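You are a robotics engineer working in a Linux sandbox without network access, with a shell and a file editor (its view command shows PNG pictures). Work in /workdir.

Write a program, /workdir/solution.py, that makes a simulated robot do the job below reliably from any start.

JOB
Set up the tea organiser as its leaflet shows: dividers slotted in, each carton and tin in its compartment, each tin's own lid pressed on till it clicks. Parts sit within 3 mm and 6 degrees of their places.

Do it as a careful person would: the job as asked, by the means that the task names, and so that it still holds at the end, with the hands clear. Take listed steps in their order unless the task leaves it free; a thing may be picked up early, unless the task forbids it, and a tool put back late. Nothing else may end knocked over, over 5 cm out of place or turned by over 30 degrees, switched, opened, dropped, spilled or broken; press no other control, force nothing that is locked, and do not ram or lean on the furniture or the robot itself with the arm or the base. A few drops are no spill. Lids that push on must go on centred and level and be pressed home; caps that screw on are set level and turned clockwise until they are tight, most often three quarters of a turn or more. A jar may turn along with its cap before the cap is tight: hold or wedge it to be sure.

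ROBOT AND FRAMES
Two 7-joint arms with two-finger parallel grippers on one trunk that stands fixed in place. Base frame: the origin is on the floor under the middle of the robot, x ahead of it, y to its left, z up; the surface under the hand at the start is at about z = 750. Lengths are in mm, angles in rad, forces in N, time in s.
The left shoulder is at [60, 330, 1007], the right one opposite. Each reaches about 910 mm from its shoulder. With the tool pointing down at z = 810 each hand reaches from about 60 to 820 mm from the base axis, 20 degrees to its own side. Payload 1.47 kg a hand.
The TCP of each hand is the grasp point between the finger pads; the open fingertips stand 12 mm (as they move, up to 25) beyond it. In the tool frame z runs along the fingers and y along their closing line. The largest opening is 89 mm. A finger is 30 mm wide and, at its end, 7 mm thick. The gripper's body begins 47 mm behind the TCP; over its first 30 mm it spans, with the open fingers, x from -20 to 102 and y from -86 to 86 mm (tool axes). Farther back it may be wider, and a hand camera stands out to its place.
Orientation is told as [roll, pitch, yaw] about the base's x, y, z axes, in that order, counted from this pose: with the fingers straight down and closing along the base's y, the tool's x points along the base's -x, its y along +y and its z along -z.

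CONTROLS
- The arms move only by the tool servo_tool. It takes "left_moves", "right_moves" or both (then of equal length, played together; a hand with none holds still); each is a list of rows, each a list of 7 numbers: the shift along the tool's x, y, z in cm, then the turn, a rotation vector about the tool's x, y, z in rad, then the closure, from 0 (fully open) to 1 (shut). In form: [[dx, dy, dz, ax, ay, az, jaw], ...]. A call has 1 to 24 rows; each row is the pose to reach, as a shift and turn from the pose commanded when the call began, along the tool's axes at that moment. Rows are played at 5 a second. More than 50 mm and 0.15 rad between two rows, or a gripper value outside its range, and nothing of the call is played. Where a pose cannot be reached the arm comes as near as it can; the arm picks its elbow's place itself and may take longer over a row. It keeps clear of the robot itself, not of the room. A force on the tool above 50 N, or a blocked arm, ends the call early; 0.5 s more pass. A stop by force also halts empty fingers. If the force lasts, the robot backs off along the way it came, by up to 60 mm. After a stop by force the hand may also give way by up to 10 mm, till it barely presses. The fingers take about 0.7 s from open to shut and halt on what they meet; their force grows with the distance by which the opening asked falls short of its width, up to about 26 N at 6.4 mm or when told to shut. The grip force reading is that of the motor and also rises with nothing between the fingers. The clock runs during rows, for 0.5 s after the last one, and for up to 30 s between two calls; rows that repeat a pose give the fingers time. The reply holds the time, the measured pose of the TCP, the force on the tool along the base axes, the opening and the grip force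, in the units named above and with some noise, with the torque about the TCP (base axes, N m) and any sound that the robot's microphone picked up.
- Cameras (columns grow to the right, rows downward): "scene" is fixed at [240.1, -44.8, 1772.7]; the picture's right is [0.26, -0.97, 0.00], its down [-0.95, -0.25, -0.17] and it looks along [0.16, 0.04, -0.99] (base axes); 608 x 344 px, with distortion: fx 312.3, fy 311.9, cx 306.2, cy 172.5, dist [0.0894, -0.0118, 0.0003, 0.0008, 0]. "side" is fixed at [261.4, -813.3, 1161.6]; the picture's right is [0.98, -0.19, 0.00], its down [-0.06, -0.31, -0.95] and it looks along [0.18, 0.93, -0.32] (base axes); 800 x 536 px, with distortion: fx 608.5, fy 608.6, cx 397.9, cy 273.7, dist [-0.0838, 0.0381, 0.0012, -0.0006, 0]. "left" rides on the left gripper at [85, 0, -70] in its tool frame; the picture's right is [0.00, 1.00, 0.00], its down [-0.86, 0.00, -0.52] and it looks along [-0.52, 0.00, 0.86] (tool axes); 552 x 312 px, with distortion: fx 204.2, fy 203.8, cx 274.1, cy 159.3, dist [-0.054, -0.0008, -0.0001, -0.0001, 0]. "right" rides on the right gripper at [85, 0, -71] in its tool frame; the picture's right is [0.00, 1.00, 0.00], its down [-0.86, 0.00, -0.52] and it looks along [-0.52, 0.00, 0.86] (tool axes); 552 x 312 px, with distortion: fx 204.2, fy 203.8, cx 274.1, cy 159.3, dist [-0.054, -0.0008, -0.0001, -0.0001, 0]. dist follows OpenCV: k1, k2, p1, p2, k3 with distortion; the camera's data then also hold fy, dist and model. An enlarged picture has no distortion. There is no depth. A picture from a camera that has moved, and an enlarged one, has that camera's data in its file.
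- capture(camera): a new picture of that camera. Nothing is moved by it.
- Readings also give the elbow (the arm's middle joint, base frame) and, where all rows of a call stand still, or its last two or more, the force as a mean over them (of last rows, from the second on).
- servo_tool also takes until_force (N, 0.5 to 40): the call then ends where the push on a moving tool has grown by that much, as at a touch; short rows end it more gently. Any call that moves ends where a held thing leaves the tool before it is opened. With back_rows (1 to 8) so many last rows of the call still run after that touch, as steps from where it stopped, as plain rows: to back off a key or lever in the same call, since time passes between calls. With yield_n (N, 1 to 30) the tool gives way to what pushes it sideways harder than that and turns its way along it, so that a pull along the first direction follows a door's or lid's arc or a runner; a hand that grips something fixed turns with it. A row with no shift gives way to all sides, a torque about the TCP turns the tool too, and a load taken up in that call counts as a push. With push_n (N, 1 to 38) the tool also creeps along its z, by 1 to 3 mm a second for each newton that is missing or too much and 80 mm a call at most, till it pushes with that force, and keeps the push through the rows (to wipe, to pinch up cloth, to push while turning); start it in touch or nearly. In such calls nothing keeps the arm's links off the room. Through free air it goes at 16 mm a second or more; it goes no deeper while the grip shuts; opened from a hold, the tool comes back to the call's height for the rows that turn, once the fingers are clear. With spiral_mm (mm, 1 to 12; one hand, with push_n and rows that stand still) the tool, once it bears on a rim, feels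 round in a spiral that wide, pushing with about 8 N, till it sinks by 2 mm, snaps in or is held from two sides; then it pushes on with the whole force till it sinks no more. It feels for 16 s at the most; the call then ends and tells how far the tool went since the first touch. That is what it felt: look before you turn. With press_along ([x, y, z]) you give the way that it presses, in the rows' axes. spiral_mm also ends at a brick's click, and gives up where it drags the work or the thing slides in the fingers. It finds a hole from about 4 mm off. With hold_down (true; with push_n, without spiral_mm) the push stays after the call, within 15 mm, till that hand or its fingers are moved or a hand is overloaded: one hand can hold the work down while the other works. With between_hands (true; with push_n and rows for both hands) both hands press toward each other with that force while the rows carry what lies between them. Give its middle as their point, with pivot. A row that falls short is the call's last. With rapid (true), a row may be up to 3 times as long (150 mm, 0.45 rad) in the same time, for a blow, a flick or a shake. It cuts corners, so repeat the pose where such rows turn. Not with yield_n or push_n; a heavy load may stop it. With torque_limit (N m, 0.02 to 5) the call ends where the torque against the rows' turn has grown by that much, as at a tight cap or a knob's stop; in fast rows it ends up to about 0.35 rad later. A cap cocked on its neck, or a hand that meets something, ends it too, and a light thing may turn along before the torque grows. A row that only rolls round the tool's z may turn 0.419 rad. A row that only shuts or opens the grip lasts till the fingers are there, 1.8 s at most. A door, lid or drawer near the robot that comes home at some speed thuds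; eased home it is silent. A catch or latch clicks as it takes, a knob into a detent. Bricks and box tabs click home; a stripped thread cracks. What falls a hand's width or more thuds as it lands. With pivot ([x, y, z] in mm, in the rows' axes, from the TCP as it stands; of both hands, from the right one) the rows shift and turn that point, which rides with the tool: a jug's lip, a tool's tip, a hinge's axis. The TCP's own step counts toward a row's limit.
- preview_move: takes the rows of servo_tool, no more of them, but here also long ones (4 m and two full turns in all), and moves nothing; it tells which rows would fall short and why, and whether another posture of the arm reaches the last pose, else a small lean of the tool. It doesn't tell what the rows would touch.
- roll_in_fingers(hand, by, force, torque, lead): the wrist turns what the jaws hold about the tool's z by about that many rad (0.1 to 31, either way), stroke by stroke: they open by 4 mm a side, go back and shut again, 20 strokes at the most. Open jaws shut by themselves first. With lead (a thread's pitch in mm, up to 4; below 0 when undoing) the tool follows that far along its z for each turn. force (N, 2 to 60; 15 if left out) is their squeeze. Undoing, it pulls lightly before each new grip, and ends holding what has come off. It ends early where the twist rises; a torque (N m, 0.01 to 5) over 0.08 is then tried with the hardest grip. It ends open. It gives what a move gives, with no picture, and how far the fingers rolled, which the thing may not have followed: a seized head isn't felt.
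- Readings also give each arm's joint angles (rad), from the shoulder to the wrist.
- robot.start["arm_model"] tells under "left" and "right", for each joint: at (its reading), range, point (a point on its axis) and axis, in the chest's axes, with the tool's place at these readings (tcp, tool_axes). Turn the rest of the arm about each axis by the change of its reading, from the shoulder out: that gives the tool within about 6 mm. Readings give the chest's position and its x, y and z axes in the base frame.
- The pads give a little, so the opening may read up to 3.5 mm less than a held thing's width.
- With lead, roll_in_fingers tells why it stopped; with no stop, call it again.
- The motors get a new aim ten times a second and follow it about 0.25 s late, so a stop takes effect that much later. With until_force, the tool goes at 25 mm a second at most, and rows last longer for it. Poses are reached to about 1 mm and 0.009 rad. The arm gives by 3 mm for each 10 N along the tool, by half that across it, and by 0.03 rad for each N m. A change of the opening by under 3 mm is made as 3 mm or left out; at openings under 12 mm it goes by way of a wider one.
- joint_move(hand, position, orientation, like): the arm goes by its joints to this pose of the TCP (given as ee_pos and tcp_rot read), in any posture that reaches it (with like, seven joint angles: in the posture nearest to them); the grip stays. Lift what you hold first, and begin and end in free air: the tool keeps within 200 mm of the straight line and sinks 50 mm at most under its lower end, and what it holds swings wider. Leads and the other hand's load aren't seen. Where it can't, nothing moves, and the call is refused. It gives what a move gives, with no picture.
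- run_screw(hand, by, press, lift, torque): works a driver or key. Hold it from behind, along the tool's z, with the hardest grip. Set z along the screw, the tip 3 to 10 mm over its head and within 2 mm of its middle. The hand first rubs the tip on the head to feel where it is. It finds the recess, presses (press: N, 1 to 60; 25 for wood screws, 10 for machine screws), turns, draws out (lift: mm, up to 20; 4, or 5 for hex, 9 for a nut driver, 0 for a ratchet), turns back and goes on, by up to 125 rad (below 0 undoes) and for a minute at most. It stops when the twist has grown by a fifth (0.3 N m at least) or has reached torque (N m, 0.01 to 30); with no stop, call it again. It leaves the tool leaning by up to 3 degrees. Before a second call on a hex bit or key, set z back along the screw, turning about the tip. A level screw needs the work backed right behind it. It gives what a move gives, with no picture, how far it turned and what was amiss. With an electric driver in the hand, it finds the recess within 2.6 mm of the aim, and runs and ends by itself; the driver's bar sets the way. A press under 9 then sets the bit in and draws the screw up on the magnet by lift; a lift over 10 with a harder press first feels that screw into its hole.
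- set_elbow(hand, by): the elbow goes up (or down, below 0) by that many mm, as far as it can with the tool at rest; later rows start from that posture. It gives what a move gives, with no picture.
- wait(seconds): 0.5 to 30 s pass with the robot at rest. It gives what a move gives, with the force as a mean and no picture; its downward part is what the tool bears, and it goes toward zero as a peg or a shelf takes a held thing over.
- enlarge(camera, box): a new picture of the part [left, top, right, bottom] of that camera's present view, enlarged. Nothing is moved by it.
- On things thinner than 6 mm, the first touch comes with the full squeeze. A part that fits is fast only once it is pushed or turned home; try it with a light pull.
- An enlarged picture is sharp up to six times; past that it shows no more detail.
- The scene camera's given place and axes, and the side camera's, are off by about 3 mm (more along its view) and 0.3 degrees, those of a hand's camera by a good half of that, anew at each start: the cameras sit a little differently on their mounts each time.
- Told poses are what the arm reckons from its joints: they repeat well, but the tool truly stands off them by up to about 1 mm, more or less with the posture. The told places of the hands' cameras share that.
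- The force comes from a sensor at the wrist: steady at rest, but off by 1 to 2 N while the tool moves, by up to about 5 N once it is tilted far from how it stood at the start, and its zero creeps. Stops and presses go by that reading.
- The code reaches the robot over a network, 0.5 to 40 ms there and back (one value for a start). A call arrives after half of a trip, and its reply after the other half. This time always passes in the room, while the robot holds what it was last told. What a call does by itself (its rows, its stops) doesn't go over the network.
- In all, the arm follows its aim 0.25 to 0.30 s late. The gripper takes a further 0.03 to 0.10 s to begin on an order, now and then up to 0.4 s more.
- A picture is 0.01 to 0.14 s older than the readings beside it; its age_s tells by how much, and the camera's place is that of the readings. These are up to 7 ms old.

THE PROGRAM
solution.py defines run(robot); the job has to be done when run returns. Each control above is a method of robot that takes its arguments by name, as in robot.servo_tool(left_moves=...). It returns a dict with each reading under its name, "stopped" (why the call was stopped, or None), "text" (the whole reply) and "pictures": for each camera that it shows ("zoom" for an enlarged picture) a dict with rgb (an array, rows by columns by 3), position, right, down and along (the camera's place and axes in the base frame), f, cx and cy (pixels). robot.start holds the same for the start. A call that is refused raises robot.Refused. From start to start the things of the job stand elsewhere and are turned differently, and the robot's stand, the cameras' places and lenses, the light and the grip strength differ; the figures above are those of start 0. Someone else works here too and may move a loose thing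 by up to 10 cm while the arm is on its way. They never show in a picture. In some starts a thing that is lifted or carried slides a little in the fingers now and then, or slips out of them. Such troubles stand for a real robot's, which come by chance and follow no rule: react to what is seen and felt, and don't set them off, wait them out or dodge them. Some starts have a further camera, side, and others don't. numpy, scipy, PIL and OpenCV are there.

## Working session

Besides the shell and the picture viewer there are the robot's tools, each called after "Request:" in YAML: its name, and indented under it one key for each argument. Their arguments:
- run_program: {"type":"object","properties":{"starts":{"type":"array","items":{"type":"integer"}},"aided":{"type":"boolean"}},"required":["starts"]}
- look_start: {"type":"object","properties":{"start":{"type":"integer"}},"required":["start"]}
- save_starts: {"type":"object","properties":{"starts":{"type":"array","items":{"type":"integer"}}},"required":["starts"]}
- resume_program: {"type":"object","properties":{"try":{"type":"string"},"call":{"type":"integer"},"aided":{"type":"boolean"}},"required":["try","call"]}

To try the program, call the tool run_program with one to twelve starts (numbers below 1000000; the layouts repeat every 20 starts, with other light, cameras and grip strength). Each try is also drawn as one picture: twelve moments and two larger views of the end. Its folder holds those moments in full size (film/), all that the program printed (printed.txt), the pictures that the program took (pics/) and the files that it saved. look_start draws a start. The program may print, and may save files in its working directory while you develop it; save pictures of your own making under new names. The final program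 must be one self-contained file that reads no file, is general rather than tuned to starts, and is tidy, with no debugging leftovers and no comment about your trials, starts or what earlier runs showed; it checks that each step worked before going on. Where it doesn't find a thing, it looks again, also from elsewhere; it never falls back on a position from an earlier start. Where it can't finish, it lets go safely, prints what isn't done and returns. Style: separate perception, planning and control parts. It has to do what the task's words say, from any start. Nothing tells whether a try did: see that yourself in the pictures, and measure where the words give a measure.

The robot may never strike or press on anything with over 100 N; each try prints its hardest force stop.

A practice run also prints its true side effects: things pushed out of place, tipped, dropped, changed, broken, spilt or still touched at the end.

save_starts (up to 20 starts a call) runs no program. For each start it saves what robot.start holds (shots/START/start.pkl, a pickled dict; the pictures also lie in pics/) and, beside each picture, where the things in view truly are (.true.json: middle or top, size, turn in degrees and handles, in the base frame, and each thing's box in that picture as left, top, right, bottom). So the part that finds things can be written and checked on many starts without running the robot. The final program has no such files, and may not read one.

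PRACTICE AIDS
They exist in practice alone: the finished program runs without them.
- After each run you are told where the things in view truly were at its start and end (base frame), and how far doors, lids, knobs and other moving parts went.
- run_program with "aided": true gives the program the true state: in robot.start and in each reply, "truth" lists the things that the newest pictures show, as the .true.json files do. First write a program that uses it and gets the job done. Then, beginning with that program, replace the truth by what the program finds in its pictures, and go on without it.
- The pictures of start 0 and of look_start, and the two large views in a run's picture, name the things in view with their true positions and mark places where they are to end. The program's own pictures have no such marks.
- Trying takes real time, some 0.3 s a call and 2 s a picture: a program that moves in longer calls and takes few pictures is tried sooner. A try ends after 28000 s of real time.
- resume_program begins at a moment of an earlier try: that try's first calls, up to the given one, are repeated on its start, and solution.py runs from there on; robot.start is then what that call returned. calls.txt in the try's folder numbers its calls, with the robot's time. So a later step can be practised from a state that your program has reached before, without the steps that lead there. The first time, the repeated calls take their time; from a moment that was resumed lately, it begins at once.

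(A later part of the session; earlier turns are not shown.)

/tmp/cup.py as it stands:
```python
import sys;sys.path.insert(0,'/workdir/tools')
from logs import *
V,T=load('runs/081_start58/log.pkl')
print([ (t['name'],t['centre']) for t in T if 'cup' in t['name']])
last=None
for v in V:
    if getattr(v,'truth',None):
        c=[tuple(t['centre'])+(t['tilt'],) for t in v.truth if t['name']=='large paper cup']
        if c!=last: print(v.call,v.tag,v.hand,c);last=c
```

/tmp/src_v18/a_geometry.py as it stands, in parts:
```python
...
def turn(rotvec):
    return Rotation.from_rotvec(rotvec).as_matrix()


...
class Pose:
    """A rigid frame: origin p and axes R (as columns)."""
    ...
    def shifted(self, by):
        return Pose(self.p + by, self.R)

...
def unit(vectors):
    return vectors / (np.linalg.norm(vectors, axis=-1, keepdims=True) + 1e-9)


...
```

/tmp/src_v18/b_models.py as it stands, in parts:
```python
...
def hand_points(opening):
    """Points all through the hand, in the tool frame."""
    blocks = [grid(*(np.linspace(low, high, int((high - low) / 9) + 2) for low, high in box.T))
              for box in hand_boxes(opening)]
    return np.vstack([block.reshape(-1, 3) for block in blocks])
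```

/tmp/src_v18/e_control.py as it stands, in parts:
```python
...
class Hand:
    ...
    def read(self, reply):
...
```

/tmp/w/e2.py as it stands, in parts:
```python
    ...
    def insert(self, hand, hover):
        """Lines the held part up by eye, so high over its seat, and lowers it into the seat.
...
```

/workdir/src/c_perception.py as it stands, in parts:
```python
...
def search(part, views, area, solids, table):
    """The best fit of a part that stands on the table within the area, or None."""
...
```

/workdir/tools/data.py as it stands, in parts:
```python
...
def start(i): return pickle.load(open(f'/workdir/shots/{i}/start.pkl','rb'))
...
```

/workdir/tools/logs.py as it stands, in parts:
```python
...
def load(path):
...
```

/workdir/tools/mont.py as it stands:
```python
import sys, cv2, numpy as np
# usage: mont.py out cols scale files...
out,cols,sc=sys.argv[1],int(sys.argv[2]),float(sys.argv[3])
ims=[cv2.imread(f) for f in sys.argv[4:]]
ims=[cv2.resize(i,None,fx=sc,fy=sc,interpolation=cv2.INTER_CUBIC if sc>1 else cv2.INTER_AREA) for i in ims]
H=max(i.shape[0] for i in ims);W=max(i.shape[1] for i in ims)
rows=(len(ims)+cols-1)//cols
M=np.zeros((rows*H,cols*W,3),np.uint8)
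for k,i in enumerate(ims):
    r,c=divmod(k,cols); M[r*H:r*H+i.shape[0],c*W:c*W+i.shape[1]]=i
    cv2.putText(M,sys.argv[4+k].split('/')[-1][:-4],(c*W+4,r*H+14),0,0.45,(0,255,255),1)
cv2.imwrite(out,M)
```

```bash
cd /workdir && awk '$1>=352 && $1<=410' runs/081_start137/trace.txt | cut -c1-210; grep FAILED runs/081_start137/trace.txt
```

```text
352 t0 sight blue tin(508.9 -248.7 750.0|-0.0 t0.0) -> True
352 t0 watch right blue tin(508.9 -248.7 750.0|-0.0 t0.0) -> 
352 t0 read_label -> 0.41 True
352 t0 read_tin right blue tin(508.9 -248.7 750.0|23.5 t0.0) -> None
352 t0 bring_home blue tin(508.9 -248.7 750.0|23.5 t0.0) -> None
352 t0 plan_move blue tin(508.9 -248.7 750.0|23.5 t0.0) -> plan R w52 gap 5.0 grip(0.0 0.0 72.3|-52.5 t180.0) dir[ 0.  0. -1.]
353 t584    j r 0  [509.0, -249.2, 949.0] [0.002, -0.002, -0.503] w 88.7 F [-0.9, -0.1, 0.1] [-0.01, -0.13, -0.01] q [-1.4  0.3  1.7 -2.2]   
353 t584 reach_for blue tin(508.9 -248.7 750.0|23.5 t0.0) -> right
354 t0 sight blue tin(509.1 -248.5 750.0|23.5 t0.0) -> True
354 t0 watch right blue tin(509.1 -248.5 750.0|23.5 t0.0) -> 
355 t586    s r 2  [509.0, -249.2, 948.9] [0.002, -0.002, -0.504] w 61.9 F [-0.8, 0.1, 0.1] [-0.03, -0.12, 0.0] q [-1.4  0.3  1.7 -2.2]   
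356 t590    s r 3 {'until_force': 4.0} [509.0, -248.5, 848.6] [0.002, 0.0, -0.506] w 61.9 F [-0.7, -0.1, -0.2] [-0.01, -0.1, -0.01] q [-1.   0.4  1.2 -2.1]   
357 t0 sight blue tin(508.9 -248.5 750.0|23.5 t0.0) -> True
357 t0 watch right blue tin(508.9 -248.5 750.0|23.5 t0.0) -> 
357 t0    misfit [ 0.1  -0.12  0.    2.    0.   -0.49]
358 t592    s r 1 {'until_force': 4.0} [508.7, -248.1, 822.1] [0.002, -0.002, -0.504] w 61.9 F [-0.8, -0.3, 0.1] [0.03, -0.11, 0.01] q [-0.9  0.4  1.1 -2.1]   
359 t594    s r 2  [508.7, -248.2, 822.4] [0.0, -0.002, -0.503] w 51.7 F [-0.8, 0.0, 0.3] [-0.01, -0.13, 0.0] q [-0.9  0.4  1.1 -2.1]   
359 t594 take right blue tinNone -> None
360 t599    s r 24  [460.6, -197.3, 883.6] [0.0, -0.004, -1.527] w 0.0 F [-0.8, -0.3, -0.1] [0.02, -0.13, 0.01] q [-1.1 -0.2  1.4 -1.5]  stopped in row 21 (right hand): the held thing left the tool; the command
360 t599 bring_over right SETBACK it slipped out of the fingers
360 t599 put right SETBACK it slipped out of the fingers
360 t599 move_to_seat right blue tinNone SETBACK it slipped out of the fingers
360 t599 bring_home blue tinNone SETBACK it slipped out of the fingers
360 t599 MOVE FAILED blue tin it slipped out of the fingers
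361 t600    s r 2  [460.6, -196.9, 883.7] [0.0, -0.004, -1.526] w 56.1 F [-1.0, 0.3, 0.0] [-0.05, -0.16, 0.0] q [-1.1 -0.2  1.4 -1.5]   
362 t602    s r 3  [460.4, -197.6, 950.2] [0.002, -0.004, -1.526] w 56.1 F [-0.9, 0.2, -0.2] [-0.02, -0.13, 0.0] q [-0.9 -0.4  1.1 -1.6]   
362 t602 let_go right -> None
363 t603    s r 2  [460.3, -197.3, 949.2] [0.002, -0.004, -1.526] w 88.7 F [-1.2, 0.3, -0.1] [-0.04, -0.17, 0.0] q [-0.9 -0.4  1.1 -1.6]   
364 t605    j r 0  [422.6, -164.8, 968.9] [0.0, 0.005, -0.611] w 88.7 F [-1.1, -0.3, -0.6] [0.02, -0.15, 0.0] q [-1.7  0.4  2.2 -1.8]   
366 t608    j r 0  [507.8, -182.3, 969.5] [0.0, -0.002, -2.826] w 88.7 F [-0.8, -0.1, -0.3] [0.0, -0.12, -0.01] q [-1.2  0.2  1.6  0.2]   
368 t611    j r 0  [449.6, -246.9, 968.6] [-0.002, -0.002, 1.251] w 88.7 F [-0.9, 0.1, -0.1] [-0.03, -0.12, 0.0] q [-1.9  0.4  2.2  2.4]   
369 t0 look_around right -> 
369 t0 sight organiser(502.5 -65.9 750.0|-89.6 t0.0) -> True
369 t0 REFIND blue tin(420.8 -221.2 776.0|-162.8 t90.0) True in None 8s err [0.3 0.  0. ] true [389.0, -231.0, 776.0] -73.0 90
369 t0 find stand(335.3 -88.4 750.0|101.4 t0.0) -> True
369 t0 look_near blue tin(420.8 -221.2 776.0|-162.8 t90.0) -> True
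369 t0 look_for blue tin(420.8 -221.2 776.0|-162.8 t90.0) -> None
369 t0 plan_rescue blue tin(420.8 -221.2 776.0|-162.8 t90.0) -> plan L w52 gap 5.0 grip(-14.0 0.0 47.0|-0.0 t135.0) dir[ 0.71 -0.   -0.71]
370 t625    j r 0  [339.9, -470.0, 1060.2] [0.004, -0.004, 0.579] w 88.7 F [-0.5, 0.1, 0.1] [-0.02, -0.07, 0.02] q [-0.4 -0.6 -0.   2.1]   
371 t628    j l 0  [346.2, -243.8, 949.1] [0.0, 0.785, -2.836] w 88.7 F [-0.1, 0.9, 1.0] [-0.14, 0.09, -0.09] q [1.2 0.7 0.2 2. ]   
371 t628 reach_for blue tin(420.8 -221.2 776.0|-162.8 t90.0) -> left
372 t631    s l 2  [345.3, -244.6, 949.4] [0.0, 0.785, -2.836] w 61.9 F [-0.1, 0.9, 1.1] [-0.15, 0.1, -0.11] q [1.2 0.7 0.2 2. ]   
373 t634    s l 4 {'until_force': 4.0} [345.8, -243.8, 866.3] [0.0, 0.785, -2.836] w 61.9 F [0.0, 0.7, 1.1] [-0.12, 0.1, -0.09] q [1.2 0.8 0.2 2.1] OUT  
373 t634    misfit [-31.74   0.72   0.    -6.32   0.39   0.31]
374 t635    s l 3  [345.7, -243.9, 866.6] [0.0, 0.785, -2.836] w 61.9 F [0.0, 0.6, 1.1] [-0.12, 0.1, -0.08] q [1.2 0.8 0.2 2.1] OUT  
374 t635    misfit [-31.86   0.65   0.    -6.32   0.39   0.31]
375 t636    s l 3  [345.7, -243.9, 866.5] [0.0, 0.785, -2.836] w 61.9 F [0.0, 0.6, 1.1] [-0.12, 0.11, -0.08] q [1.2 0.8 0.2 2.1] OUT  
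375 t636    misfit [-31.79   0.65   0.    -6.32   0.39   0.31]
376 t637    s l 3  [345.7, -243.9, 866.5] [0.0, 0.785, -2.836] w 61.9 F [0.1, 0.7, 1.1] [-0.12, 0.11, -0.08] q [1.2 0.8 0.2 2.1] OUT  
376 t637    misfit [-31.79   0.65   0.    -6.32   0.39   0.31]
377 t638    s l 3  [345.7, -243.9, 866.5] [0.0, 0.785, -2.836] w 61.9 F [0.0, 0.7, 1.0] [-0.12, 0.1, -0.08] q [1.2 0.8 0.2 2.1] OUT  
377 t638    misfit [-31.79   0.65   0.    -6.32   0.39   0.31]
378 t638    s l 3  [345.7, -243.9, 866.5] [0.0, 0.785, -2.836] w 61.9 F [-0.1, 0.7, 1.1] [-0.12, 0.1, -0.08] q [1.2 0.8 0.2 2.1] OUT  
378 t638    misfit [-31.79   0.65   0.    -6.32   0.39   0.31]
379 t639    s l 3  [345.7, -243.9, 866.5] [0.0, 0.785, -2.836] w 61.9 F [-0.1, 0.6, 1.1] [-0.12, 0.09, -0.09] q [1.2 0.8 0.2 2.1] OUT  
379 t639    misfit [-31.79   0.65   0.    -6.32   0.39   0.31]
380 t640    s l 3  [345.7, -243.9, 866.5] [0.0, 0.785, -2.836] w 61.9 F [0.0, 0.8, 1.0] [-0.13, 0.1, -0.1] q [1.2 0.8 0.2 2.1] OUT  
380 t640    misfit [-31.79   0.65   0.    -6.32   0.39   0.31]
381 t641    s l 3  [345.7, -243.9, 866.5] [0.0, 0.785, -2.836] w 61.9 F [-0.1, 0.7, 1.1] [-0.13, 0.09, -0.09] q [1.2 0.8 0.2 2.1] OUT  
381 t641    misfit [-31.79   0.65   0.    -6.32   0.39   0.31]
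382 t641    s l 3  [345.7, -243.9, 866.5] [0.0, 0.785, -2.836] w 61.9 F [-0.1, 0.8, 1.0] [-0.13, 0.09, -0.1] q [1.2 0.8 0.2 2.1] OUT  
382 t641    misfit [-31.79   0.65   0.    -6.32   0.39   0.31]
383 t642    s l 3  [345.7, -243.9, 866.5] [0.0, 0.785, -2.836] w 61.9 F [0.0, 0.6, 1.1] [-0.12, 0.1, -0.08] q [1.2 0.8 0.2 2.1] OUT  
383 t642    misfit [-31.79   0.65   0.    -6.32   0.39   0.31]
383 t642 take left blue tin(420.8 -221.2 776.0|-162.8 t90.0) SETBACK the left hand does not come to its aim
383 t642 rescue blue tin(420.8 -221.2 776.0|-162.8 t90.0) SETBACK the left hand does not come to its aim
383 t642 MOVE FAILED blue tin the left hand does not come to its aim
384 t643    s l 3  [345.2, -244.1, 949.5] [0.004, 0.784, -2.838] w 61.9 F [0.1, 0.7, 0.8] [-0.12, 0.09, -0.08] q [1.2 0.7 0.2 2. ]   
385 t646    j l 0  [339.6, 470.1, 1060.2] [0.002, -0.004, -1.262] w 61.9 F [-0.1, -0.4, 0.2] [0.06, -0.03, 0.01] q [-0.6 -0.6  0.1  1.3]   
386 t647    s r 2  [340.0, -470.1, 1059.9] [0.004, 0.0, 0.581] w 88.7 F [-0.8, 0.0, 0.0] [-0.03, -0.12, 0.01] q [-0.4 -0.6 -0.   2.1]   
387 t651    j r 0  [352.1, -263.9, 969.1] [0.0, 0.002, 0.658] w 88.7 F [-0.8, 0.1, -0.2] [-0.02, -0.13, 0.0] q [-2.3  0.7  2.7  3. ]   
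389 t654    j r 0  [437.1, -245.9, 969.2] [0.002, -0.002, 2.759] w 88.7 F [-0.9, 0.0, -0.2] [-0.01, -0.14, 0.01] q [-2.   0.4  2.3  0.9]   
391 t657    j r 0  [378.1, -181.5, 968.6] [0.002, -0.004, -1.206] w 88.7 F [-0.9, 0.1, 0.0] [-0.02, -0.14, 0.0] q [-1.9  0.5  2.4 -1.2]   
392 t0 look_around right -> 
392 t0 sight organiser(502.3 -65.9 750.0|-89.6 t0.0) -> True
392 t0 REFIND blue tin(420.5 -221.4 776.0|-162.8 t90.0) True in None 8s err [ 0.  -0.2  0. ] true [389.0, -231.0, 776.0] -73.0 90
392 t0 look_near blue tin(420.5 -221.4 776.0|-162.8 t90.0) -> True
392 t0 look_for blue tin(420.5 -221.4 776.0|-162.8 t90.0) -> None
392 t0 plan_rescue blue tin(420.5 -221.4 776.0|-162.8 t90.0) -> plan L w52 gap 5.0 grip(-14.0 0.0 47.0|180.0 t135.0) dir[ 0.71 -0.   -0.71]
393 t669    j r 0  [339.7, -470.3, 1060.2] [-0.001, -0.004, -2.107] w 88.7 F [-1.0, 0.0, -0.3] [-0.01, -0.15, 0.0] q [-0.3 -0.6 -0.1 -1.4]   
394 t673    j l 0  [344.9, -244.9, 955.4] [-0.007, -0.785, 0.307] w 61.9 F [0.0, 0.9, 1.1] [-0.15, 0.12, -0.1] q [ 1.2  0.7  0.3 -1.2]   
394 t673 reach_for blue tin(420.5 -221.4 776.0|-162.8 t90.0) -> left
395 t674    s l 2  [345.4, -244.6, 955.7] [-0.008, -0.786, 0.311] w 61.9 F [0.0, 0.8, 1.1] [-0.14, 0.13, -0.09] q [ 1.2  0.7  0.3 -1.2]   
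396 t678    s l 4 {'until_force': 4.0} [345.4, -244.4, 853.9] [-0.007, -0.786, 0.309] w 61.9 F [-0.2, 0.8, 1.0] [-0.13, 0.08, -0.09] q [ 1.2  0.8  0.2 -1. ] OUT  
396 t678    misfit [22.88  0.    0.    1.92  0.63  2.9 ]
397 t679    s l 3  [345.3, -244.5, 854.1] [-0.009, -0.786, 0.31] w 61.9 F [-0.2, 0.9, 1.0] [-0.13, 0.08, -0.1] q [ 1.2  0.8  0.2 -1. ] OUT  
397 t679    misfit [22.94  0.17  0.    0.62  0.64  3.6 ]
398 t680    s l 3  [345.3, -244.5, 854.1] [-0.009, -0.786, 0.31] w 61.9 F [-0.3, 0.8, 1.0] [-0.12, 0.07, -0.09] q [ 1.2  0.8  0.2 -1. ] OUT  
398 t680    misfit [22.94  0.17  0.    0.62  0.64  3.6 ]
399 t681    s l 3  [345.3, -244.5, 854.1] [-0.009, -0.786, 0.31] w 61.9 F [-0.1, 0.7, 1.0] [-0.12, 0.08, -0.08] q [ 1.2  0.8  0.2 -1. ] OUT  
399 t681    misfit [22.94  0.17  0.    0.62  0.64  3.6 ]
400 t681    s l 3  [345.3, -244.5, 854.1] [-0.009, -0.786, 0.31] w 61.9 F [-0.3, 0.8, 1.1] [-0.13, 0.07, -0.09] q [ 1.2  0.8  0.2 -1. ] OUT  
400 t681    misfit [22.94  0.17  0.    0.62  0.64  3.6 ]
401 t682    s l 3  [345.3, -244.5, 854.1] [-0.009, -0.786, 0.31] w 61.9 F [-0.2, 0.8, 1.0] [-0.12, 0.08, -0.09] q [ 1.2  0.8  0.2 -1. ] OUT  
401 t682    misfit [22.94  0.17  0.    0.62  0.64  3.6 ]
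402 t683    s l 3  [345.3, -244.5, 854.1] [-0.009, -0.786, 0.31] w 61.9 F [-0.2, 0.9, 1.0] [-0.13, 0.07, -0.1] q [ 1.2  0.8  0.2 -1. ] OUT  
402 t683    misfit [22.94  0.17  0.    0.62  0.64  3.6 ]
403 t684    s l 3  [345.3, -244.5, 854.1] [-0.009, -0.786, 0.31] w 61.9 F [-0.3, 0.8, 1.1] [-0.13, 0.08, -0.1] q [ 1.2  0.8  0.2 -1. ] OUT  
403 t684    misfit [22.94  0.17  0.    0.62  0.64  3.6 ]
404 t684    s l 3  [345.3, -244.5, 854.1] [-0.009, -0.786, 0.31] w 61.9 F [-0.2, 0.8, 1.0] [-0.12, 0.07, -0.09] q [ 1.2  0.8  0.2 -1. ] OUT  
404 t684    misfit [22.94  0.17  0.    0.62  0.64  3.6 ]
405 t685    s l 3  [345.3, -244.5, 854.1] [-0.009, -0.786, 0.31] w 61.9 F [-0.3, 0.7, 1.0] [-0.12, 0.07, -0.08] q [ 1.2  0.8  0.2 -1. ] OUT  
405 t685    misfit [22.94  0.17  0.    0.62  0.64  3.6 ]
406 t686    s l 3  [345.3, -244.5, 854.1] [-0.009, -0.786, 0.31] w 61.9 F [-0.3, 0.8, 0.9] [-0.12, 0.06, -0.1] q [ 1.2  0.8  0.2 -1. ] OUT  
406 t686    misfit [22.94  0.17  0.    0.62  0.64  3.6 ]
406 t686 take left blue tin(420.5 -221.4 776.0|-162.8 t90.0) SETBACK the left hand does not come to its aim
406 t686 rescue blue tin(420.5 -221.4 776.0|-162.8 t90.0) SETBACK the left hand does not come to its aim
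406 t686 MOVE FAILED blue tin the left hand does not come to its aim
407 t687    s l 4  [345.3, -244.3, 955.9] [-0.009, -0.786, 0.309] w 61.9 F [-0.3, 0.7, 0.9] [-0.11, 0.07, -0.1] q [ 1.2  0.7  0.3 -1.2]   
408 t691    j l 0  [340.9, 469.6, 1060.3] [0.0, 0.002, 1.875] w 61.9 F [0.0, -0.1, 0.1] [0.01, -0.01, 0.0] q [-0.3 -0.6 -0.1 -1.6]   
409 t692    s r 2  [340.1, -469.9, 1060.2] [-0.001, -0.006, -2.107] w 88.7 F [-1.0, 0.3, 0.0] [-0.06, -0.15, 0.0] q [-0.3 -0.6 -0.1 -1.4]   
410 t695    j r 0  [339.5, -224.4, 968.5] [0.0, -0.002, -0.077] w 88.7 F [-0.8, 0.1, -0.3] [-0.03, -0.12, 0.0] q [-1.6  1.1  2.3 -2. ]   
194 t310 MOVE FAILED sweetener carton it slipped out of the fingers
360 t599 MOVE FAILED blue tin it slipped out of the fingers
383 t642 MOVE FAILED blue tin the left hand does not come to its aim
406 t686 MOVE FAILED blue tin the left hand does not come to its aim
431 t737 MOVE FAILED blue tin the left hand does not come to its aim
453 t777 MOVE FAILED blue tin the left hand does not come to its aim
478 t828 MOVE FAILED blue tin the left hand does not come to its aim
500 t871 MOVE FAILED blue tin the left hand does not come to its aim
523 t915 MOVE FAILED blue tin the left hand does not come to its aim
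```

```bash
cd /workdir && awk '($1>=45 && $1<=54) || ($1>=164 && $1<=184)' runs/081_start58/trace.txt | cut -c1-200; python3 - <<'EOF'
import pickle
T=pickle.load(open('/workdir/runs/081_start58/texts.pkl','rb'))
for k in (172,173):
    if k in T: print(k,T[k][:1500],'\n')
EOF
ls runs/081_start58/film; sed -n 1,162p src/e_control.py
```

```text
45 t95    s r 2  [485.9, -82.5, 949.1] [-0.002, -0.003, 1.686] w 88.9 F [0.3, -0.2, 0.2] [0.04, 0.04, 0.0] q [-0.6  0.3  1.2  2.2]   
46 t96    s r 2  [486.0, -82.6, 949.0] [-0.002, -0.002, 1.686] w 88.9 F [0.3, -0.1, 0.1] [0.02, 0.04, 0.0] q [-0.6  0.3  1.2  2.2]   
47 t98    j r 0  [466.3, 73.3, 969.0] [0.0, -0.002, 1.824] w 88.9 F [0.0, -0.2, 0.4] [0.03, -0.02, 0.0] q [0.1 0.5 0.8 2.3]   
49 t101    j r 0  [479.4, 153.6, 969.2] [0.002, -0.004, -2.285] w 88.9 F [0.2, -0.5, 0.2] [0.07, 0.04, 0.0] q [0.8 0.6 0.1 0. ]   
51 t104    j r 0  [400.9, 129.5, 969.1] [-0.002, 0.002, -0.11] w 88.9 F [0.3, 0.0, 0.2] [-0.01, 0.04, 0.0] q [ 0.4  0.4  0.6 -1.9]   
52 t0 look_around right -> 
52 t0 sight sugar carton(451.0 121.1 750.0|2.5 t0.0) -> True
52 t0 confirm sugar carton(451.0 121.1 750.0|2.5 t0.0) -> None
52 t0 find_front -> True
52 t0 survey -> None
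52 t0 plan_move long divider(361.3 -24.4 754.0|90.5 t0.0) -> plan R w5 gap 4.5 grip(-10.5 0.0 43.1|-0.0 t180.0) dir[ 0.  0. -1.]
53 t112    j r 0  [361.7, -34.6, 948.5] [0.004, -0.002, 1.582] w 88.9 F [0.2, 0.3, 0.2] [-0.06, 0.03, 0.01] q [-1.2  0.3  2.   2.6]   
53 t112 reach_for long divider(361.3 -24.4 754.0|90.5 t0.0) -> right
54 t0 sight long divider(361.0 -24.0 754.0|90.6 t0.0) -> True
54 t0 watch right long divider(361.0 -24.0 754.0|90.6 t0.0) -> 
164 t0 sight right short divider(486.8 -74.7 756.0|6.9 t0.0) -> True
164 t0 check right right short divider(486.8 -74.7 756.0|6.9 t0.0) -> None
164 t0 CHECK right short divider divider seen [0. 0.] true [-0.3  0.1] doubt False
164 t0 bring_home right short divider(486.8 -74.7 756.0|6.9 t0.0) -> None
165 t253    s r 2  [464.7, -77.7, 948.8] [0.0, -0.003, -3.02] w 88.9 F [0.1, -0.1, -0.3] [0.01, 0.01, 0.0] q [-1.3 -0.2  1.8  0.3]   
166 t256    j r 0  [486.6, -92.6, 968.7] [0.002, -0.002, 1.548] w 88.9 F [0.3, -0.3, 0.0] [0.05, 0.04, 0.01] q [-0.7  0.2  1.3  2.3]   
168 t259    j r 0  [524.4, -14.1, 968.9] [-0.002, 0.0, -2.544] w 88.9 F [0.2, -0.1, -0.4] [0.01, 0.02, 0.0] q [-0.1  0.4  0.8  0.2]   
170 t262    j r 0  [437.8, -21.2, 968.9] [0.0, 0.0, -0.356] w 88.9 F [0.1, -0.4, -0.6] [0.07, 0.01, 0.0] q [-0.6  0.3  1.4 -1.9]   
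171 t0 look_around right -> 
171 t0 sight organiser(482.1 -42.5 750.0|-83.1 t0.0) -> True
171 t0 sight long divider(482.1 -42.5 756.0|96.9 t0.0) -> True
171 t0 sight left short divider(478.2 -10.2 756.0|6.9 t0.0) -> True
171 t0 sight right short divider(486.0 -74.7 756.0|6.9 t0.0) -> True
171 t0 inspect -> None
171 t0 plan_move sweetener carton(313.6 168.2 750.0|23.0 t0.0) -> plan L w52 gap 5.0 grip(0.0 0.0 66.8|90.0 t180.0) dir[ 0.  0. -1.]
172 t266    j r 0  [339.8, -470.0, 1059.6] [-0.002, 0.002, -1.506] w 88.9 F [0.8, -0.2, -0.5] [0.04, 0.08, 0.0] q [-0.2 -0.6 -0.2 -2. ]   
173 t271    j l 0  [314.0, 167.8, 949.0] [0.002, 0.002, 1.969] w 88.9 F [0.0, 0.3, -0.2] [-0.05, 0.0, 0.01] q [-1.3  1.1  2.2  0.1]   
173 t271 reach_for sweetener carton(313.6 168.2 750.0|23.0 t0.0) -> left
174 t0 sight sweetener carton(313.5 168.0 750.0|21.3 t0.0) -> True
174 t0 watch left sweetener carton(313.5 168.0 750.0|21.3 t0.0) -> 
175 t272    s l 2  [314.1, 167.8, 949.0] [0.002, 0.002, 1.969] w 62.0 F [0.0, 0.2, 0.0] [-0.04, 0.0, 0.01] q [-1.3  1.1  2.2  0.1]   
176 t277    s l 3 {'until_force': 4.0} [313.0, 168.1, 850.6] [0.002, 0.002, 1.969] w 62.0 F [0.1, 0.2, -0.1] [-0.04, 0.01, 0.01] q [-1.3  1.1  1.9  0.2]   
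177 t0 sight sweetener carton(313.6 168.0 750.0|21.4 t0.0) -> True
177 t0 watch left sweetener carton(313.6 168.0 750.0|21.4 t0.0) -> 
177 t0    misfit [ 0.21 -0.57  0.    1.98 -2.02 24.5 ]
178 t278    s l 3  [313.3, 167.8, 850.7] [-0.003, -0.002, 1.948] w 62.0 F [-0.1, 0.1, 0.0] [-0.01, -0.02, 0.01] q [-1.3  1.1  1.9  0.2]   
178 t278    misfit [-0.06 -0.24  0.   -3.    2.01  3.5 ]
179 t280    s l 1 {'until_force': 4.0} [313.3, 168.3, 817.3] [-0.003, -0.003, 1.948] w 62.0 F [0.0, 0.1, 0.0] [-0.03, -0.01, 0.01] q [-1.3  1.   1.8  0.2]   
180 t282    s l 2  [313.6, 168.1, 817.3] [-0.005, -0.003, 1.948] w 50.7 F [0.0, 0.3, 0.2] [-0.05, -0.02, 0.01] q [-1.3  1.   1.8  0.2]   
180 t282 take left sweetener cartonNone -> None
181 t287    s l 24  [424.2, -34.0, 879.1] [-0.002, -0.004, 1.683] w 50.7 F [0.1, 0.1, -0.6] [-0.01, 0.0, 0.01] q [-0.4  0.9  1.5 -0. ]   
182 t290    s l 10  [522.1, -102.9, 879.0] [-0.006, 0.002, 1.693] w 50.7 F [-0.1, 0.1, -0.3] [-0.02, -0.01, 0.01] q [ 0.   1.1  1.3 -0.2]   
183 t0 locate_held -> fit(522.1 -103.4 812.2|7.2 t0.3) s0.98 n62
183 t0    LOAD sweetener carton change [-0.5  0.2  0.5  0.  -0.   0.4] err [-0.1  0.7 -0.8] tilt 0 0.3
184 t0 sight organiser(482.2 -42.3 750.0|-83.2 t0.0) -> True
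184 t0    misfit [-0.08 -0.3   0.   -3.03 -4.95  7.28]
172 clock: 266.2
left_ee_pos: [340.8, 469.4, 1060.0]
left_tcp_rot: [0.003, -0.002, -0.318]
left_contact_force: [0.0, 0.0, 0.2]
left_moment: [0.0, -0.01, 0.01]
left_grip_width: 88.9
left_grip_force: 0.0
left_joint angles: [-0.478, -0.569, 0.012, 2.292, 0.007, 1.415, 2.356]
left_elbow: [-41.0, 277.0, 1281.9]
right_ee_pos: [339.8, -470.0, 1059.6]
right_tcp_rot: [-0.002, 0.002, -1.506]
right_contact_force: [0.8, -0.2, -0.5]
right_moment: [0.04, 0.08, 0.0]
right_grip_width: 88.9
right_grip_force: 0.0
right_joint angles: [-0.213, -0.578, -0.187, 2.288, -0.101, 1.426, -1.991]
right_elbow: [-56.1, -315.1, 1280.8]
chest position: [0.1, -0.3, 1007.0]
chest axes: [[1.0, -0.0002, -0.0001], [0.0002, 1.0, 0.0001], [0.0001, -0.0001, 1.0]] 

173 clock: 271.1
left_ee_pos: [314.0, 167.8, 949.0]
left_tcp_rot: [0.002, 0.002, 1.969]
left_contact_force: [0.0, 0.3, -0.2]
left_moment: [-0.05, 0.0, 0.01]
left_grip_width: 88.9
left_grip_force: 0.0
left_joint angles: [-1.349, 1.108, 2.208, 2.543, -0.805, 1.499, 0.148]
left_elbow: [156.1, 563.0, 1166.1]
right_ee_pos: [339.7, -469.8, 1059.6]
right_tcp_rot: [0.0, 0.002, -1.506]
right_contact_force: [0.4, -0.2, -0.5]
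right_moment: [0.04, 0.04, 0.01]
right_grip_width: 88.9
right_grip_force: 0.0
right_joint angles: [-0.215, -0.579, -0.187, 2.29, -0.101, 1.426, -1.991]
right_elbow: [-56.8, -315.1, 1280.0]
chest position: [0.1, -0.2, 1007.0]
chest axes: [[1.0, 0.0, 0.0], [0.0, 1.0, 0.0], [0.0, 0.0, 1.0]] 

00_0s.png
01_31s.png
02_61s.png
03_101s.png
04_134s.png
05_172s.png
06_227s.png
07_282s.png
08_349s.png
09_459s.png
10_578s.png
11_668s.png
from d_planning import *
# ======================================================================================
# Control
# ======================================================================================

ROWS_PER_SECOND, MAX_ROWS = 5, 24
ROW_UNITS = np.array([0.1, 0.1, 0.1, 1, 1, 1])            # rows tell shifts in cm
EMPTY_PACE, LOADED_PACE = (210.0, 0.7), (75.0, 0.45)      # mm/s and rad/s


class Setback(Exception):
    """A move did not work as planned."""


class Hand:
    """One arm with its gripper and camera."""

    def __init__(self, robot, name):
        self.robot, self.name = robot, name
        self.arm = Arm(1 if name == 'left' else -1)
        self.clicked = False                       # whether a click was heard while it moved
        self.read(robot.start)
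        self.zero = self.wrench
        self.aim = self.pose                       # the commanded pose, which the rows count from
        self.opening = FULL_OPENING
        self.part, self.load = None, None          # the part that it took, and its pose in the tool frame
        self.least_width = 0.0                     # any less between the fingers, and the part is gone
        self.parked = False
        self.correction = np.zeros(6)
        self.table_tone = None
        self.start_view = View(robot.start['pictures'][name])
        self.mount = self.pose.inverse() @ self.start_view.told

    # ---- Sensing ------------------------------------------------------------------------

    def read(self, reply):
        def value(key):
            return np.array(reply[f'{self.name}_{key}'], float)

        axes = Rotation.from_euler('xyz', value('tcp_rot')).as_matrix() @ POINTING_DOWN
        self.pose, self.width = Pose(value('ee_pos'), axes), float(value('grip_width'))
        self.wrench = np.r_[value('contact_force'), value('moment')]
        self.clicked |= 'snap' in reply.get('text', '')

    def feel(self):
        """The force and the torque on the tool at rest, as a mean, counted from the last tare."""
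        readings = []
        for _ in range(3):
            self.read(self.robot.wait(seconds=0.5))
            readings.append(self.wrench)
        self.check_load()
        return np.mean(readings, axis=0) - self.zero

    def tare(self):
        self.zero = self.zero + self.feel()

    @property
    def holding(self):
        return self.part is not None and self.width > self.least_width

    def check_load(self):
        if self.part and not self.holding:
            raise Setback('it slipped out of the fingers')

    def near(self, pose, tolerance=2.0):
        return np.abs(pose.twist_to(self.pose) * [1, 1, 1, 100, 100, 100]).max() < tolerance

    def bulk(self):
        """Points all through the hand and over what it holds, in the tool frame."""
        points = hand_points(self.width)
        return np.vstack([points, self.load @ self.part.shape.points]) if self.part else points

    def look(self, points=None, at_load=False):
        """A picture from the hand's camera; with points, enlarged around them."""
        if points is None:
            picture = self.robot.capture(camera=self.name)['pictures'][self.name]
        else:
            box = frame_around(self.start_view, self.start_view.project(points, self.pose @ self.mount))
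            picture = self.robot.enlarge(camera=self.name, box=box)['pictures']['zoom']
        boxes = hand_boxes(self.width, camera=False, fingers=not (at_load and self.part.kind == 'divider'))
        blockers = [Solid.box(*box).placed(self.pose, 1.0) for box in boxes]
        if self.part and not at_load:
            blockers += [solid.placed(self.pose @ self.load, 0.7) for solid in self.part.shape.solids]
        return View(picture, self.pose @ self.mount, self.correction, blockers, self.table_tone)

    # ---- Moving through free air --------------------------------------------------------

    def follow(self, poses, speed=None, **options):
        """Goes straight from pose to pose, as far as it reaches.  Returns whether a force stopped it."""
        pace = LOADED_PACE if self.part else EMPTY_PACE
        waypoints, last = [], self.aim
        for pose in poses:
            twist = last.twist_to(pose)
            seconds = max(np.linalg.norm(twist[:3]) / (speed or pace[0]), np.linalg.norm(twist[3:]) / pace[1])
            count = int(seconds * ROWS_PER_SECOND) + 1
            waypoints += [last.nudged(twist * k / count) for k in range(1, count + 1)]
            last = pose
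        closure = float(np.clip(1 - self.opening / FULL_OPENING, 0, 1))
        self.parked = False
        while waypoints:
            batch, waypoints = waypoints[:MAX_ROWS], waypoints[MAX_ROWS:]
            rows = [[*map(float, self.aim.twist_to(pose) * ROW_UNITS), closure] for pose in batch]
            try:
                reply = self.robot.servo_tool(**{f'{self.name}_moves': rows}, **options)
            except self.robot.Refused as refusal:
                raise Setback(f'the {self.name} arm refused a move') from refusal
            self.read(reply)
            short = reply['stopped'] or 'out of reach' in reply['text']
            self.aim = self.pose if short else batch[-1]
            if 'left the tool' in (reply['stopped'] or ''):
                self.least_width = np.inf
            self.check_load()
            if short:
                return bool(reply['stopped'])
        return False

    def move(self, *poses):
        if self.follow([*poses, poses[-1]]):
            raise Setback(f'the {self.name} arm met something')

    def rise(self, height):
        if self.aim.p[2] < height - 1:
            self.move(self.aim.at_height(height))

    def swing_to(self, pose):
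        """Goes to the pose by the joints.  Returns whether there was a way."""
        angles = Rotation.from_matrix(pose.R @ POINTING_DOWN).as_euler('xyz')
        try:
            self.read(self.robot.joint_move(hand=self.name, position=pose.p.tolist(),
                                            orientation=angles.tolist(), like=self.arm.posture(pose)))
        except self.robot.Refused:
            return False
        self.aim, self.parked = pose if self.near(pose) else self.pose, False
        self.check_load()
        return True

    def safe_height(self, pose):
        """The height from which the hand may go by the joints, when it is turned like the pose."""
        return HIGH + max(0.0, -(self.bulk() @ pose.R[2]).min() - 26)

    def travel(self, goal):
        """Goes over everything on the table to the pose, or to a safe height above it."""
        self.rise(self.safe_height(self.aim))
        goal = goal.at_height(max(goal.p[2], self.safe_height(goal)))
        if not self.swing_to(goal):
            self.move(*self.arm.route(self.aim, goal, self.safe_height))

    def carry(self, goal, scene):
        """Takes the load to above the pose, no higher than what stands under its way calls for."""
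        route = plan_carry(scene, self.part, self.bulk(), self.arm, self.aim, goal)
        self.move(route[0], *route)
        if not self.near(route[-1]):
            self.travel(route[-1])
            self.move(route[-1])
        if not self.near(route[-1], 10.0):
            raise Setback(f'the {self.name} hand does not get there')

    def park(self):
        if not self.parked:
            self.travel(self.arm.pose_at(self.arm.rest, self.arm.spin(self.aim)))
        self.parked = True
```

```bash
cd /workdir && ls -d runs/*start58 runs/*start18 runs/*start38 runs/*start78 runs/*start118 runs/*start138 2>/dev/null; for r in runs/039_start58 runs/040_start58; do echo $r; sed "s#runs/081_start58#$r#" /tmp/cup.py | python3 - | grep -v "\[\]" | grep -v "\[(343.0, 545.0, 783.0, 83)\]" | head -8; done; cat tools/joints.py; python3 tools/mont.py /tmp/v/m.png 2 1.3 runs/081_start58/film/03_101s.png runs/081_start58/film/04_134s.png runs/081_start58/film/06_227s.png runs/081_start58/film/07_282s.png
```

```text
runs/022_start18
runs/023_start18
runs/032_start38
runs/039_start58
runs/040_start58
runs/045_start78
runs/062_start118
runs/077_start138
runs/081_start58
runs/039_start58
[('large paper cup', [343.0, 290.0, 796.0]), ('medium paper cup', [503.0, 265.0, 789.0]), ('medium paper cup', [463.0, 360.0, 789.0])]
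5 overview right [(343.0, 545.0, 783.0, 83), (343.0, 290.0, 796.0, 180)]
10 overview left [(343.0, 290.0, 796.0, 180), (583.0, 340.0, 796.0, 180)]
12 overview left [(343.0, 290.0, 796.0, 180)]
50 look_around right [(343.0, 290.0, 796.0, 180)]
181 watch left [(343.0, 290.0, 796.0, 180)]
202 watch left [(343.0, 290.0, 796.0, 180)]
221 watch left [(583.0, 340.0, 796.0, 180)]
runs/040_start58
[('large paper cup', [343.0, 290.0, 796.0]), ('medium paper cup', [503.0, 265.0, 789.0]), ('medium paper cup', [463.0, 360.0, 789.0])]
5 overview right [(343.0, 545.0, 783.0, 83), (343.0, 290.0, 796.0, 180)]
10 overview left [(343.0, 290.0, 796.0, 180), (583.0, 340.0, 796.0, 180)]
12 overview left [(343.0, 290.0, 796.0, 180)]
50 look_around right [(343.0, 290.0, 796.0, 180)]
169 watch left [(343.0, 290.0, 796.0, 180)]
205 watch left [(343.0, 290.0, 796.0, 180)]
221 look_around left [(343.0, 290.0, 796.0, 180)]
import pickle,sys,re
T=pickle.load(open(sys.argv[1]+'/texts.pkl','rb'));h=sys.argv[2];last=None
import numpy as np
for k,t in T.items():
    g=lambda n:np.array(eval(re.search(h+'_'+n+r': (\[.*\])',t).group(1)))
    q=g('joint angles')
    if last is None or abs(q-last).max()>0.3 or 'out of reach' in t: print(k,g('ee_pos').round().astype(int),q.round(2),int(g('elbow')[2]),'OUT' if 'out of reach' in t else '');last=q
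```

View /tmp/v/m.png

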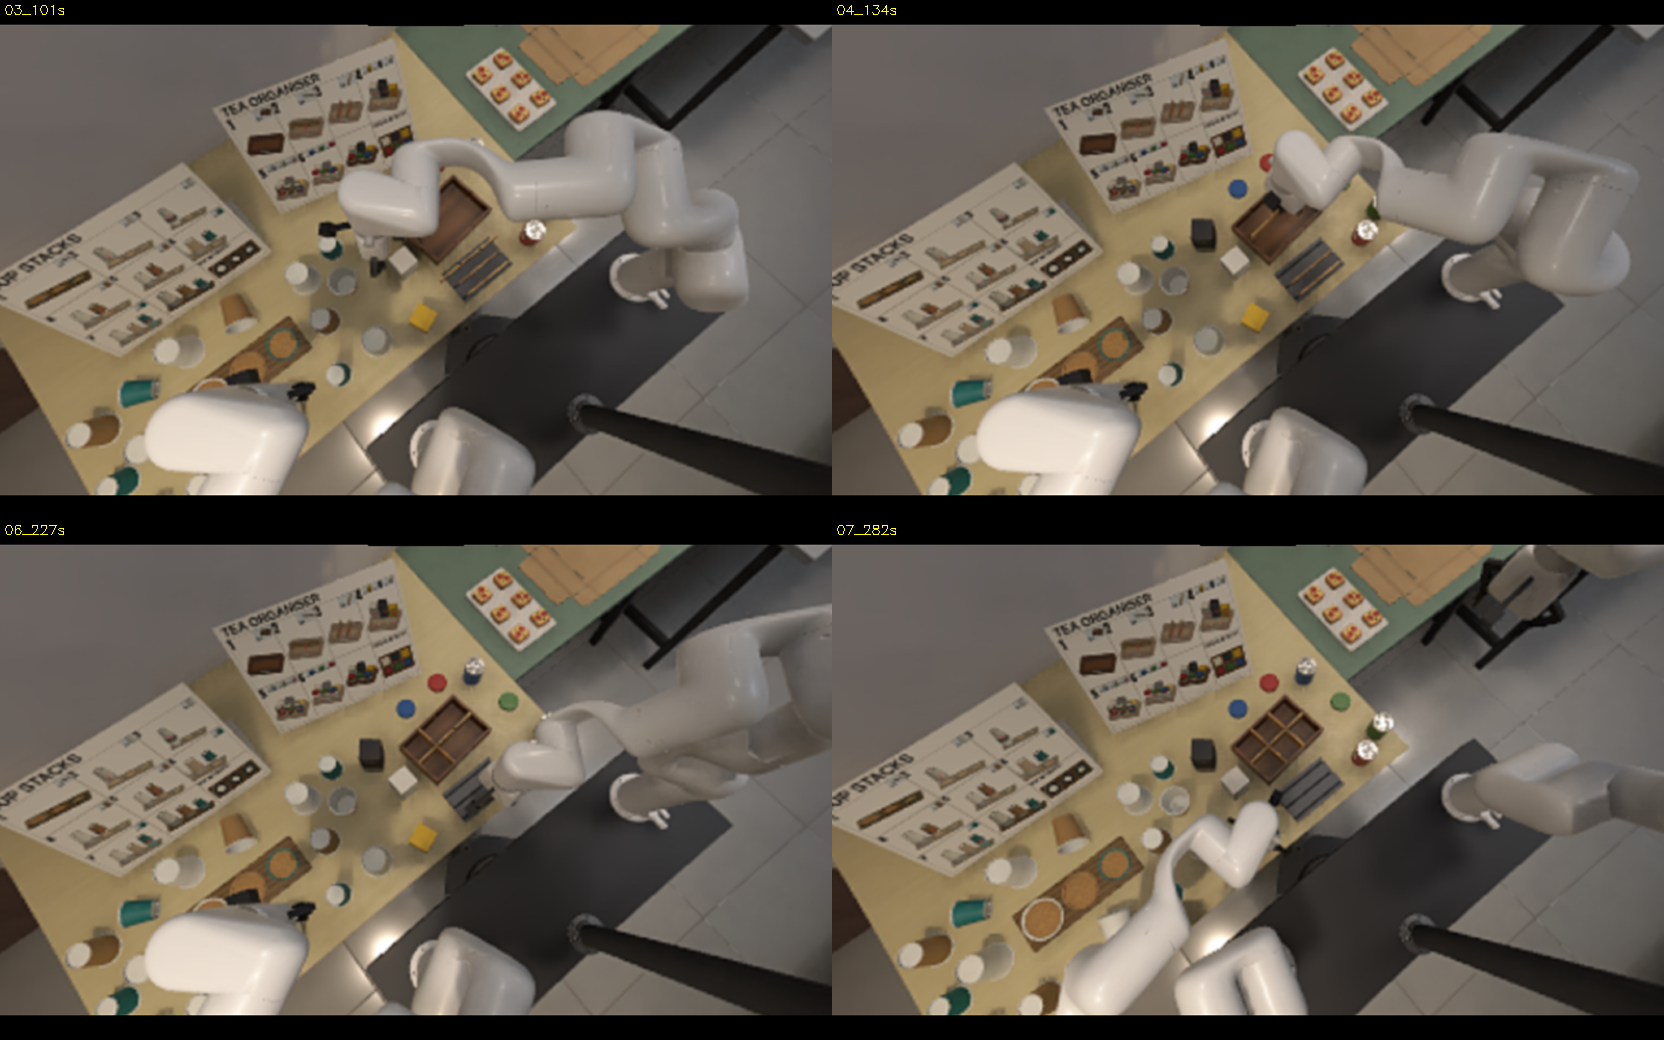

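```bash
cd /workdir && cat > tools/fk.py <<'EOF'
import sys,pickle,re,glob;sys.path.insert(0,'/workdir/src')
from d_planning import *
np.set_printoptions(precision=2,suppress=True,linewidth=200)
ST=pickle.load(open(sorted(glob.glob('/workdir/shots/*/start.pkl'))[0],'rb'));AM=ST['arm_model']
def fk(h,q):
    m=AM[h];T=Pose();pts=[]
    for j,a in zip(m['joints'],q):
        R=turn(np.array(j['axis'])*(a-j['at']));p=np.array(j['point']);T=T@Pose(p-R@p,R);pts.append(T@p+[0,0,1007])
    tool=T@Pose(m['tcp'],Rotation.from_matrix(np.array(m['tool_axes']).T).as_matrix())
    return tool.shifted(np.array([0,0,1007.])),np.array(pts)
def reading(t,h,n): return np.array(eval(re.search(h+'_'+n+r': (\[.*\])',t).group(1)))
if __name__=='__main__':
    print({k:(v if k!='joints' else v[:2]) for k,v in AM['left'].items()})
    q0=np.array([-0.478,-0.569,0.012,2.292,0.007,1.415,2.356]);q1=np.array([-1.349,1.108,2.208,2.543,-0.805,1.499,0.148])
    H=hand_points(89.)
    for s in np.linspace(0,1,21):
        T,pts=fk('left',q0+s*(q1-q0));P=T@H;print('%.2f'%s,T.p.round(0),'tilt %.0f'%np.degrees(np.arccos(-T.R[2,2])),'low',P[P[:,2].argmin()].round(0))
EOF
python3 tools/fk.py
```

```text
{'at': [0.68033, -0.24749, -0.24801, 2.20854, -0.06597, 1.17443, -2.67925], 'range': [[-3.05433, 3.05433], [-2.02458, 2.05949], [-3.05433, 3.05433], [-0.05236, 3.15905], [-3.05433, 3.05433], [-1.65806, 3.10669], [-3.05433, 3.05433]], 'point': [[60.0, 330.0, 0.0], [60.0, 330.0, 0.0], [4.2, 375.1, 284.1], [50.7, 354.1, 296.5], [362.0, 203.7, 235.5], [362.0, 203.7, 235.5], [430.0, 169.6, 138.5]], 'axis': [[0.0, 0.0, -1.0], [0.6291, 0.7774, 0.0], [0.1904, -0.1541, -0.9695], [0.4248, 0.9033, -0.0601], [-0.8244, 0.4134, 0.3865], [0.4485, 0.8938, 0.0006], [0.0001, -0.0008, 1.0]], 'slides': [False, False, False, False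, False, False, False], 'tcp': [429.9, 169.8, -11.3], 'tool_axes': [[-1.0, 0.0027, 0.0001], [0.0027, 1.0, 0.0008], [-0.0001, 0.0008, -1.0]]}Traceback (most recent call last):
  File "/workdir/tools/fk.py", line 17, in <module>
    T,pts=fk('left',q0+s*(q1-q0));P=T@H;print('%.2f'%s,T.p.round(0),'tilt %.0f'%np.degrees(np.arccos(-T.R[2,2])),'low',P[P[:,2].argmin()].round(0))
          ~~^^^^^^^^^^^^^^^^^^^^^
  File "/workdir/tools/fk.py", line 7, in fk
    for j,a in zip(m['joints'],q):
                   ~^^^^^^^^^^
KeyError: 'joints'
```

```bash
cd /workdir && python3 - <<'EOF'
p='tools/fk.py';s=open(p).read()
s=s.replace("""    for j,a in zip(m['joints'],q):
        R=turn(np.array(j['axis'])*(a-j['at']));p=np.array(j['point']);""","""    for ax,at,p,a in zip(m['axis'],m['at'],m['point'],q):
        R=turn(unit(np.array(ax))*(a-at));p=np.array(p);""")
s=s.replace("    print({k:(v if k!='joints' else v[:2]) for k,v in AM['left'].items()})\n","")
open(p,'w').write(s)
EOF
python3 tools/fk.py; grep -n "def hand_boxes" -A28 src/b_models.py
```

```text
0.00 [ 341.  470. 1060.] tilt 0 low [ 310.  426. 1048.]
0.05 [ 344.  462. 1028.] tilt 8 low [ 380.  501. 1012.]
0.10 [344. 454. 997.] tilt 15 low [383. 486. 976.]
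0.15 [341. 444. 967.] tilt 22 low [383. 469. 940.]
0.20 [336. 434. 938.] tilt 28 low [377. 449. 906.]
0.25 [329. 422. 912.] tilt 34 low [369. 428. 874.]
0.30 [321. 408. 889.] tilt 38 low [356. 405. 846.]
0.35 [313. 393. 868.] tilt 42 low [342. 380. 823.]
0.40 [305. 377. 851.] tilt 45 low [326. 354. 805.]
0.45 [297. 359. 837.] tilt 46 low [326. 354. 790.]
0.50 [290. 339. 827.] tilt 47 low [314. 324. 779.]
0.55 [285. 319. 820.] tilt 46 low [302. 294. 774.]
0.60 [281. 297. 818.] tilt 44 low [291. 264. 775.]
0.65 [279. 276. 819.] tilt 42 low [281. 236. 781.]
0.70 [279. 254. 825.] tilt 38 low [273. 210. 793.]
0.75 [280. 234. 835.] tilt 33 low [267. 187. 809.]
0.80 [284. 215. 850.] tilt 28 low [264. 168. 829.]
0.85 [290. 198. 868.] tilt 22 low [331. 229. 849.]
0.90 [297. 184. 891.] tilt 15 low [344. 206. 872.]
0.95 [305. 173. 918.] tilt 8 low [356. 187. 901.]
1.00 [314. 167. 949.] tilt 0 low [356. 202. 937.]
237:def hand_boxes(opening, camera=True, fingers=True):
238-    """The hand's bulk as boxes (low and high corner) in the tool frame."""
239-    pad, tip = opening / 2, fingertip(opening)
240-    boxes = [((-21, -52, -83), (28, 52, -47)), ((-56, -52, -200), (38, 52, -82))]
241-    if camera:
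242-        boxes += [((73, -16, -100), (111, 16, -65)), ((38, -8, -135), (75, 8, -85))]
243-    finger = [((-15.7, pad, tip - 40), (15.7, pad + 7, tip)),
244-              ((-8, pad, tip - 40), (8, pad + 13.5, tip - 9.5)),
245-              ((-14, pad - 4, -50), (14, pad + 17.5, tip - 39))]
246-    finger += [((-8, 0, -82), (8, pad + 25.5 + 8 * k, tip - 44 - 7.5 * k)) for k in range(4)]
247-    for (x0, y0, z0), (x1, y1, z1) in finger * fingers:
248-        boxes += [((x0, y0, z0), (x1, y1, z1)), ((x0, -y1, z0), (x1, -y0, z1))]
249-    return np.array(boxes, float)
250-
251-
252-def hand_points(opening):
253-    """Points all through the hand, in the tool frame."""
254-    blocks = [grid(*(np.linspace(low, high, int((high - low) / 9) + 2) for low, high in box.T))
255-              for box in hand_boxes(opening)]
256-    return np.vstack([block.reshape(-1, 3) for block in blocks])
```

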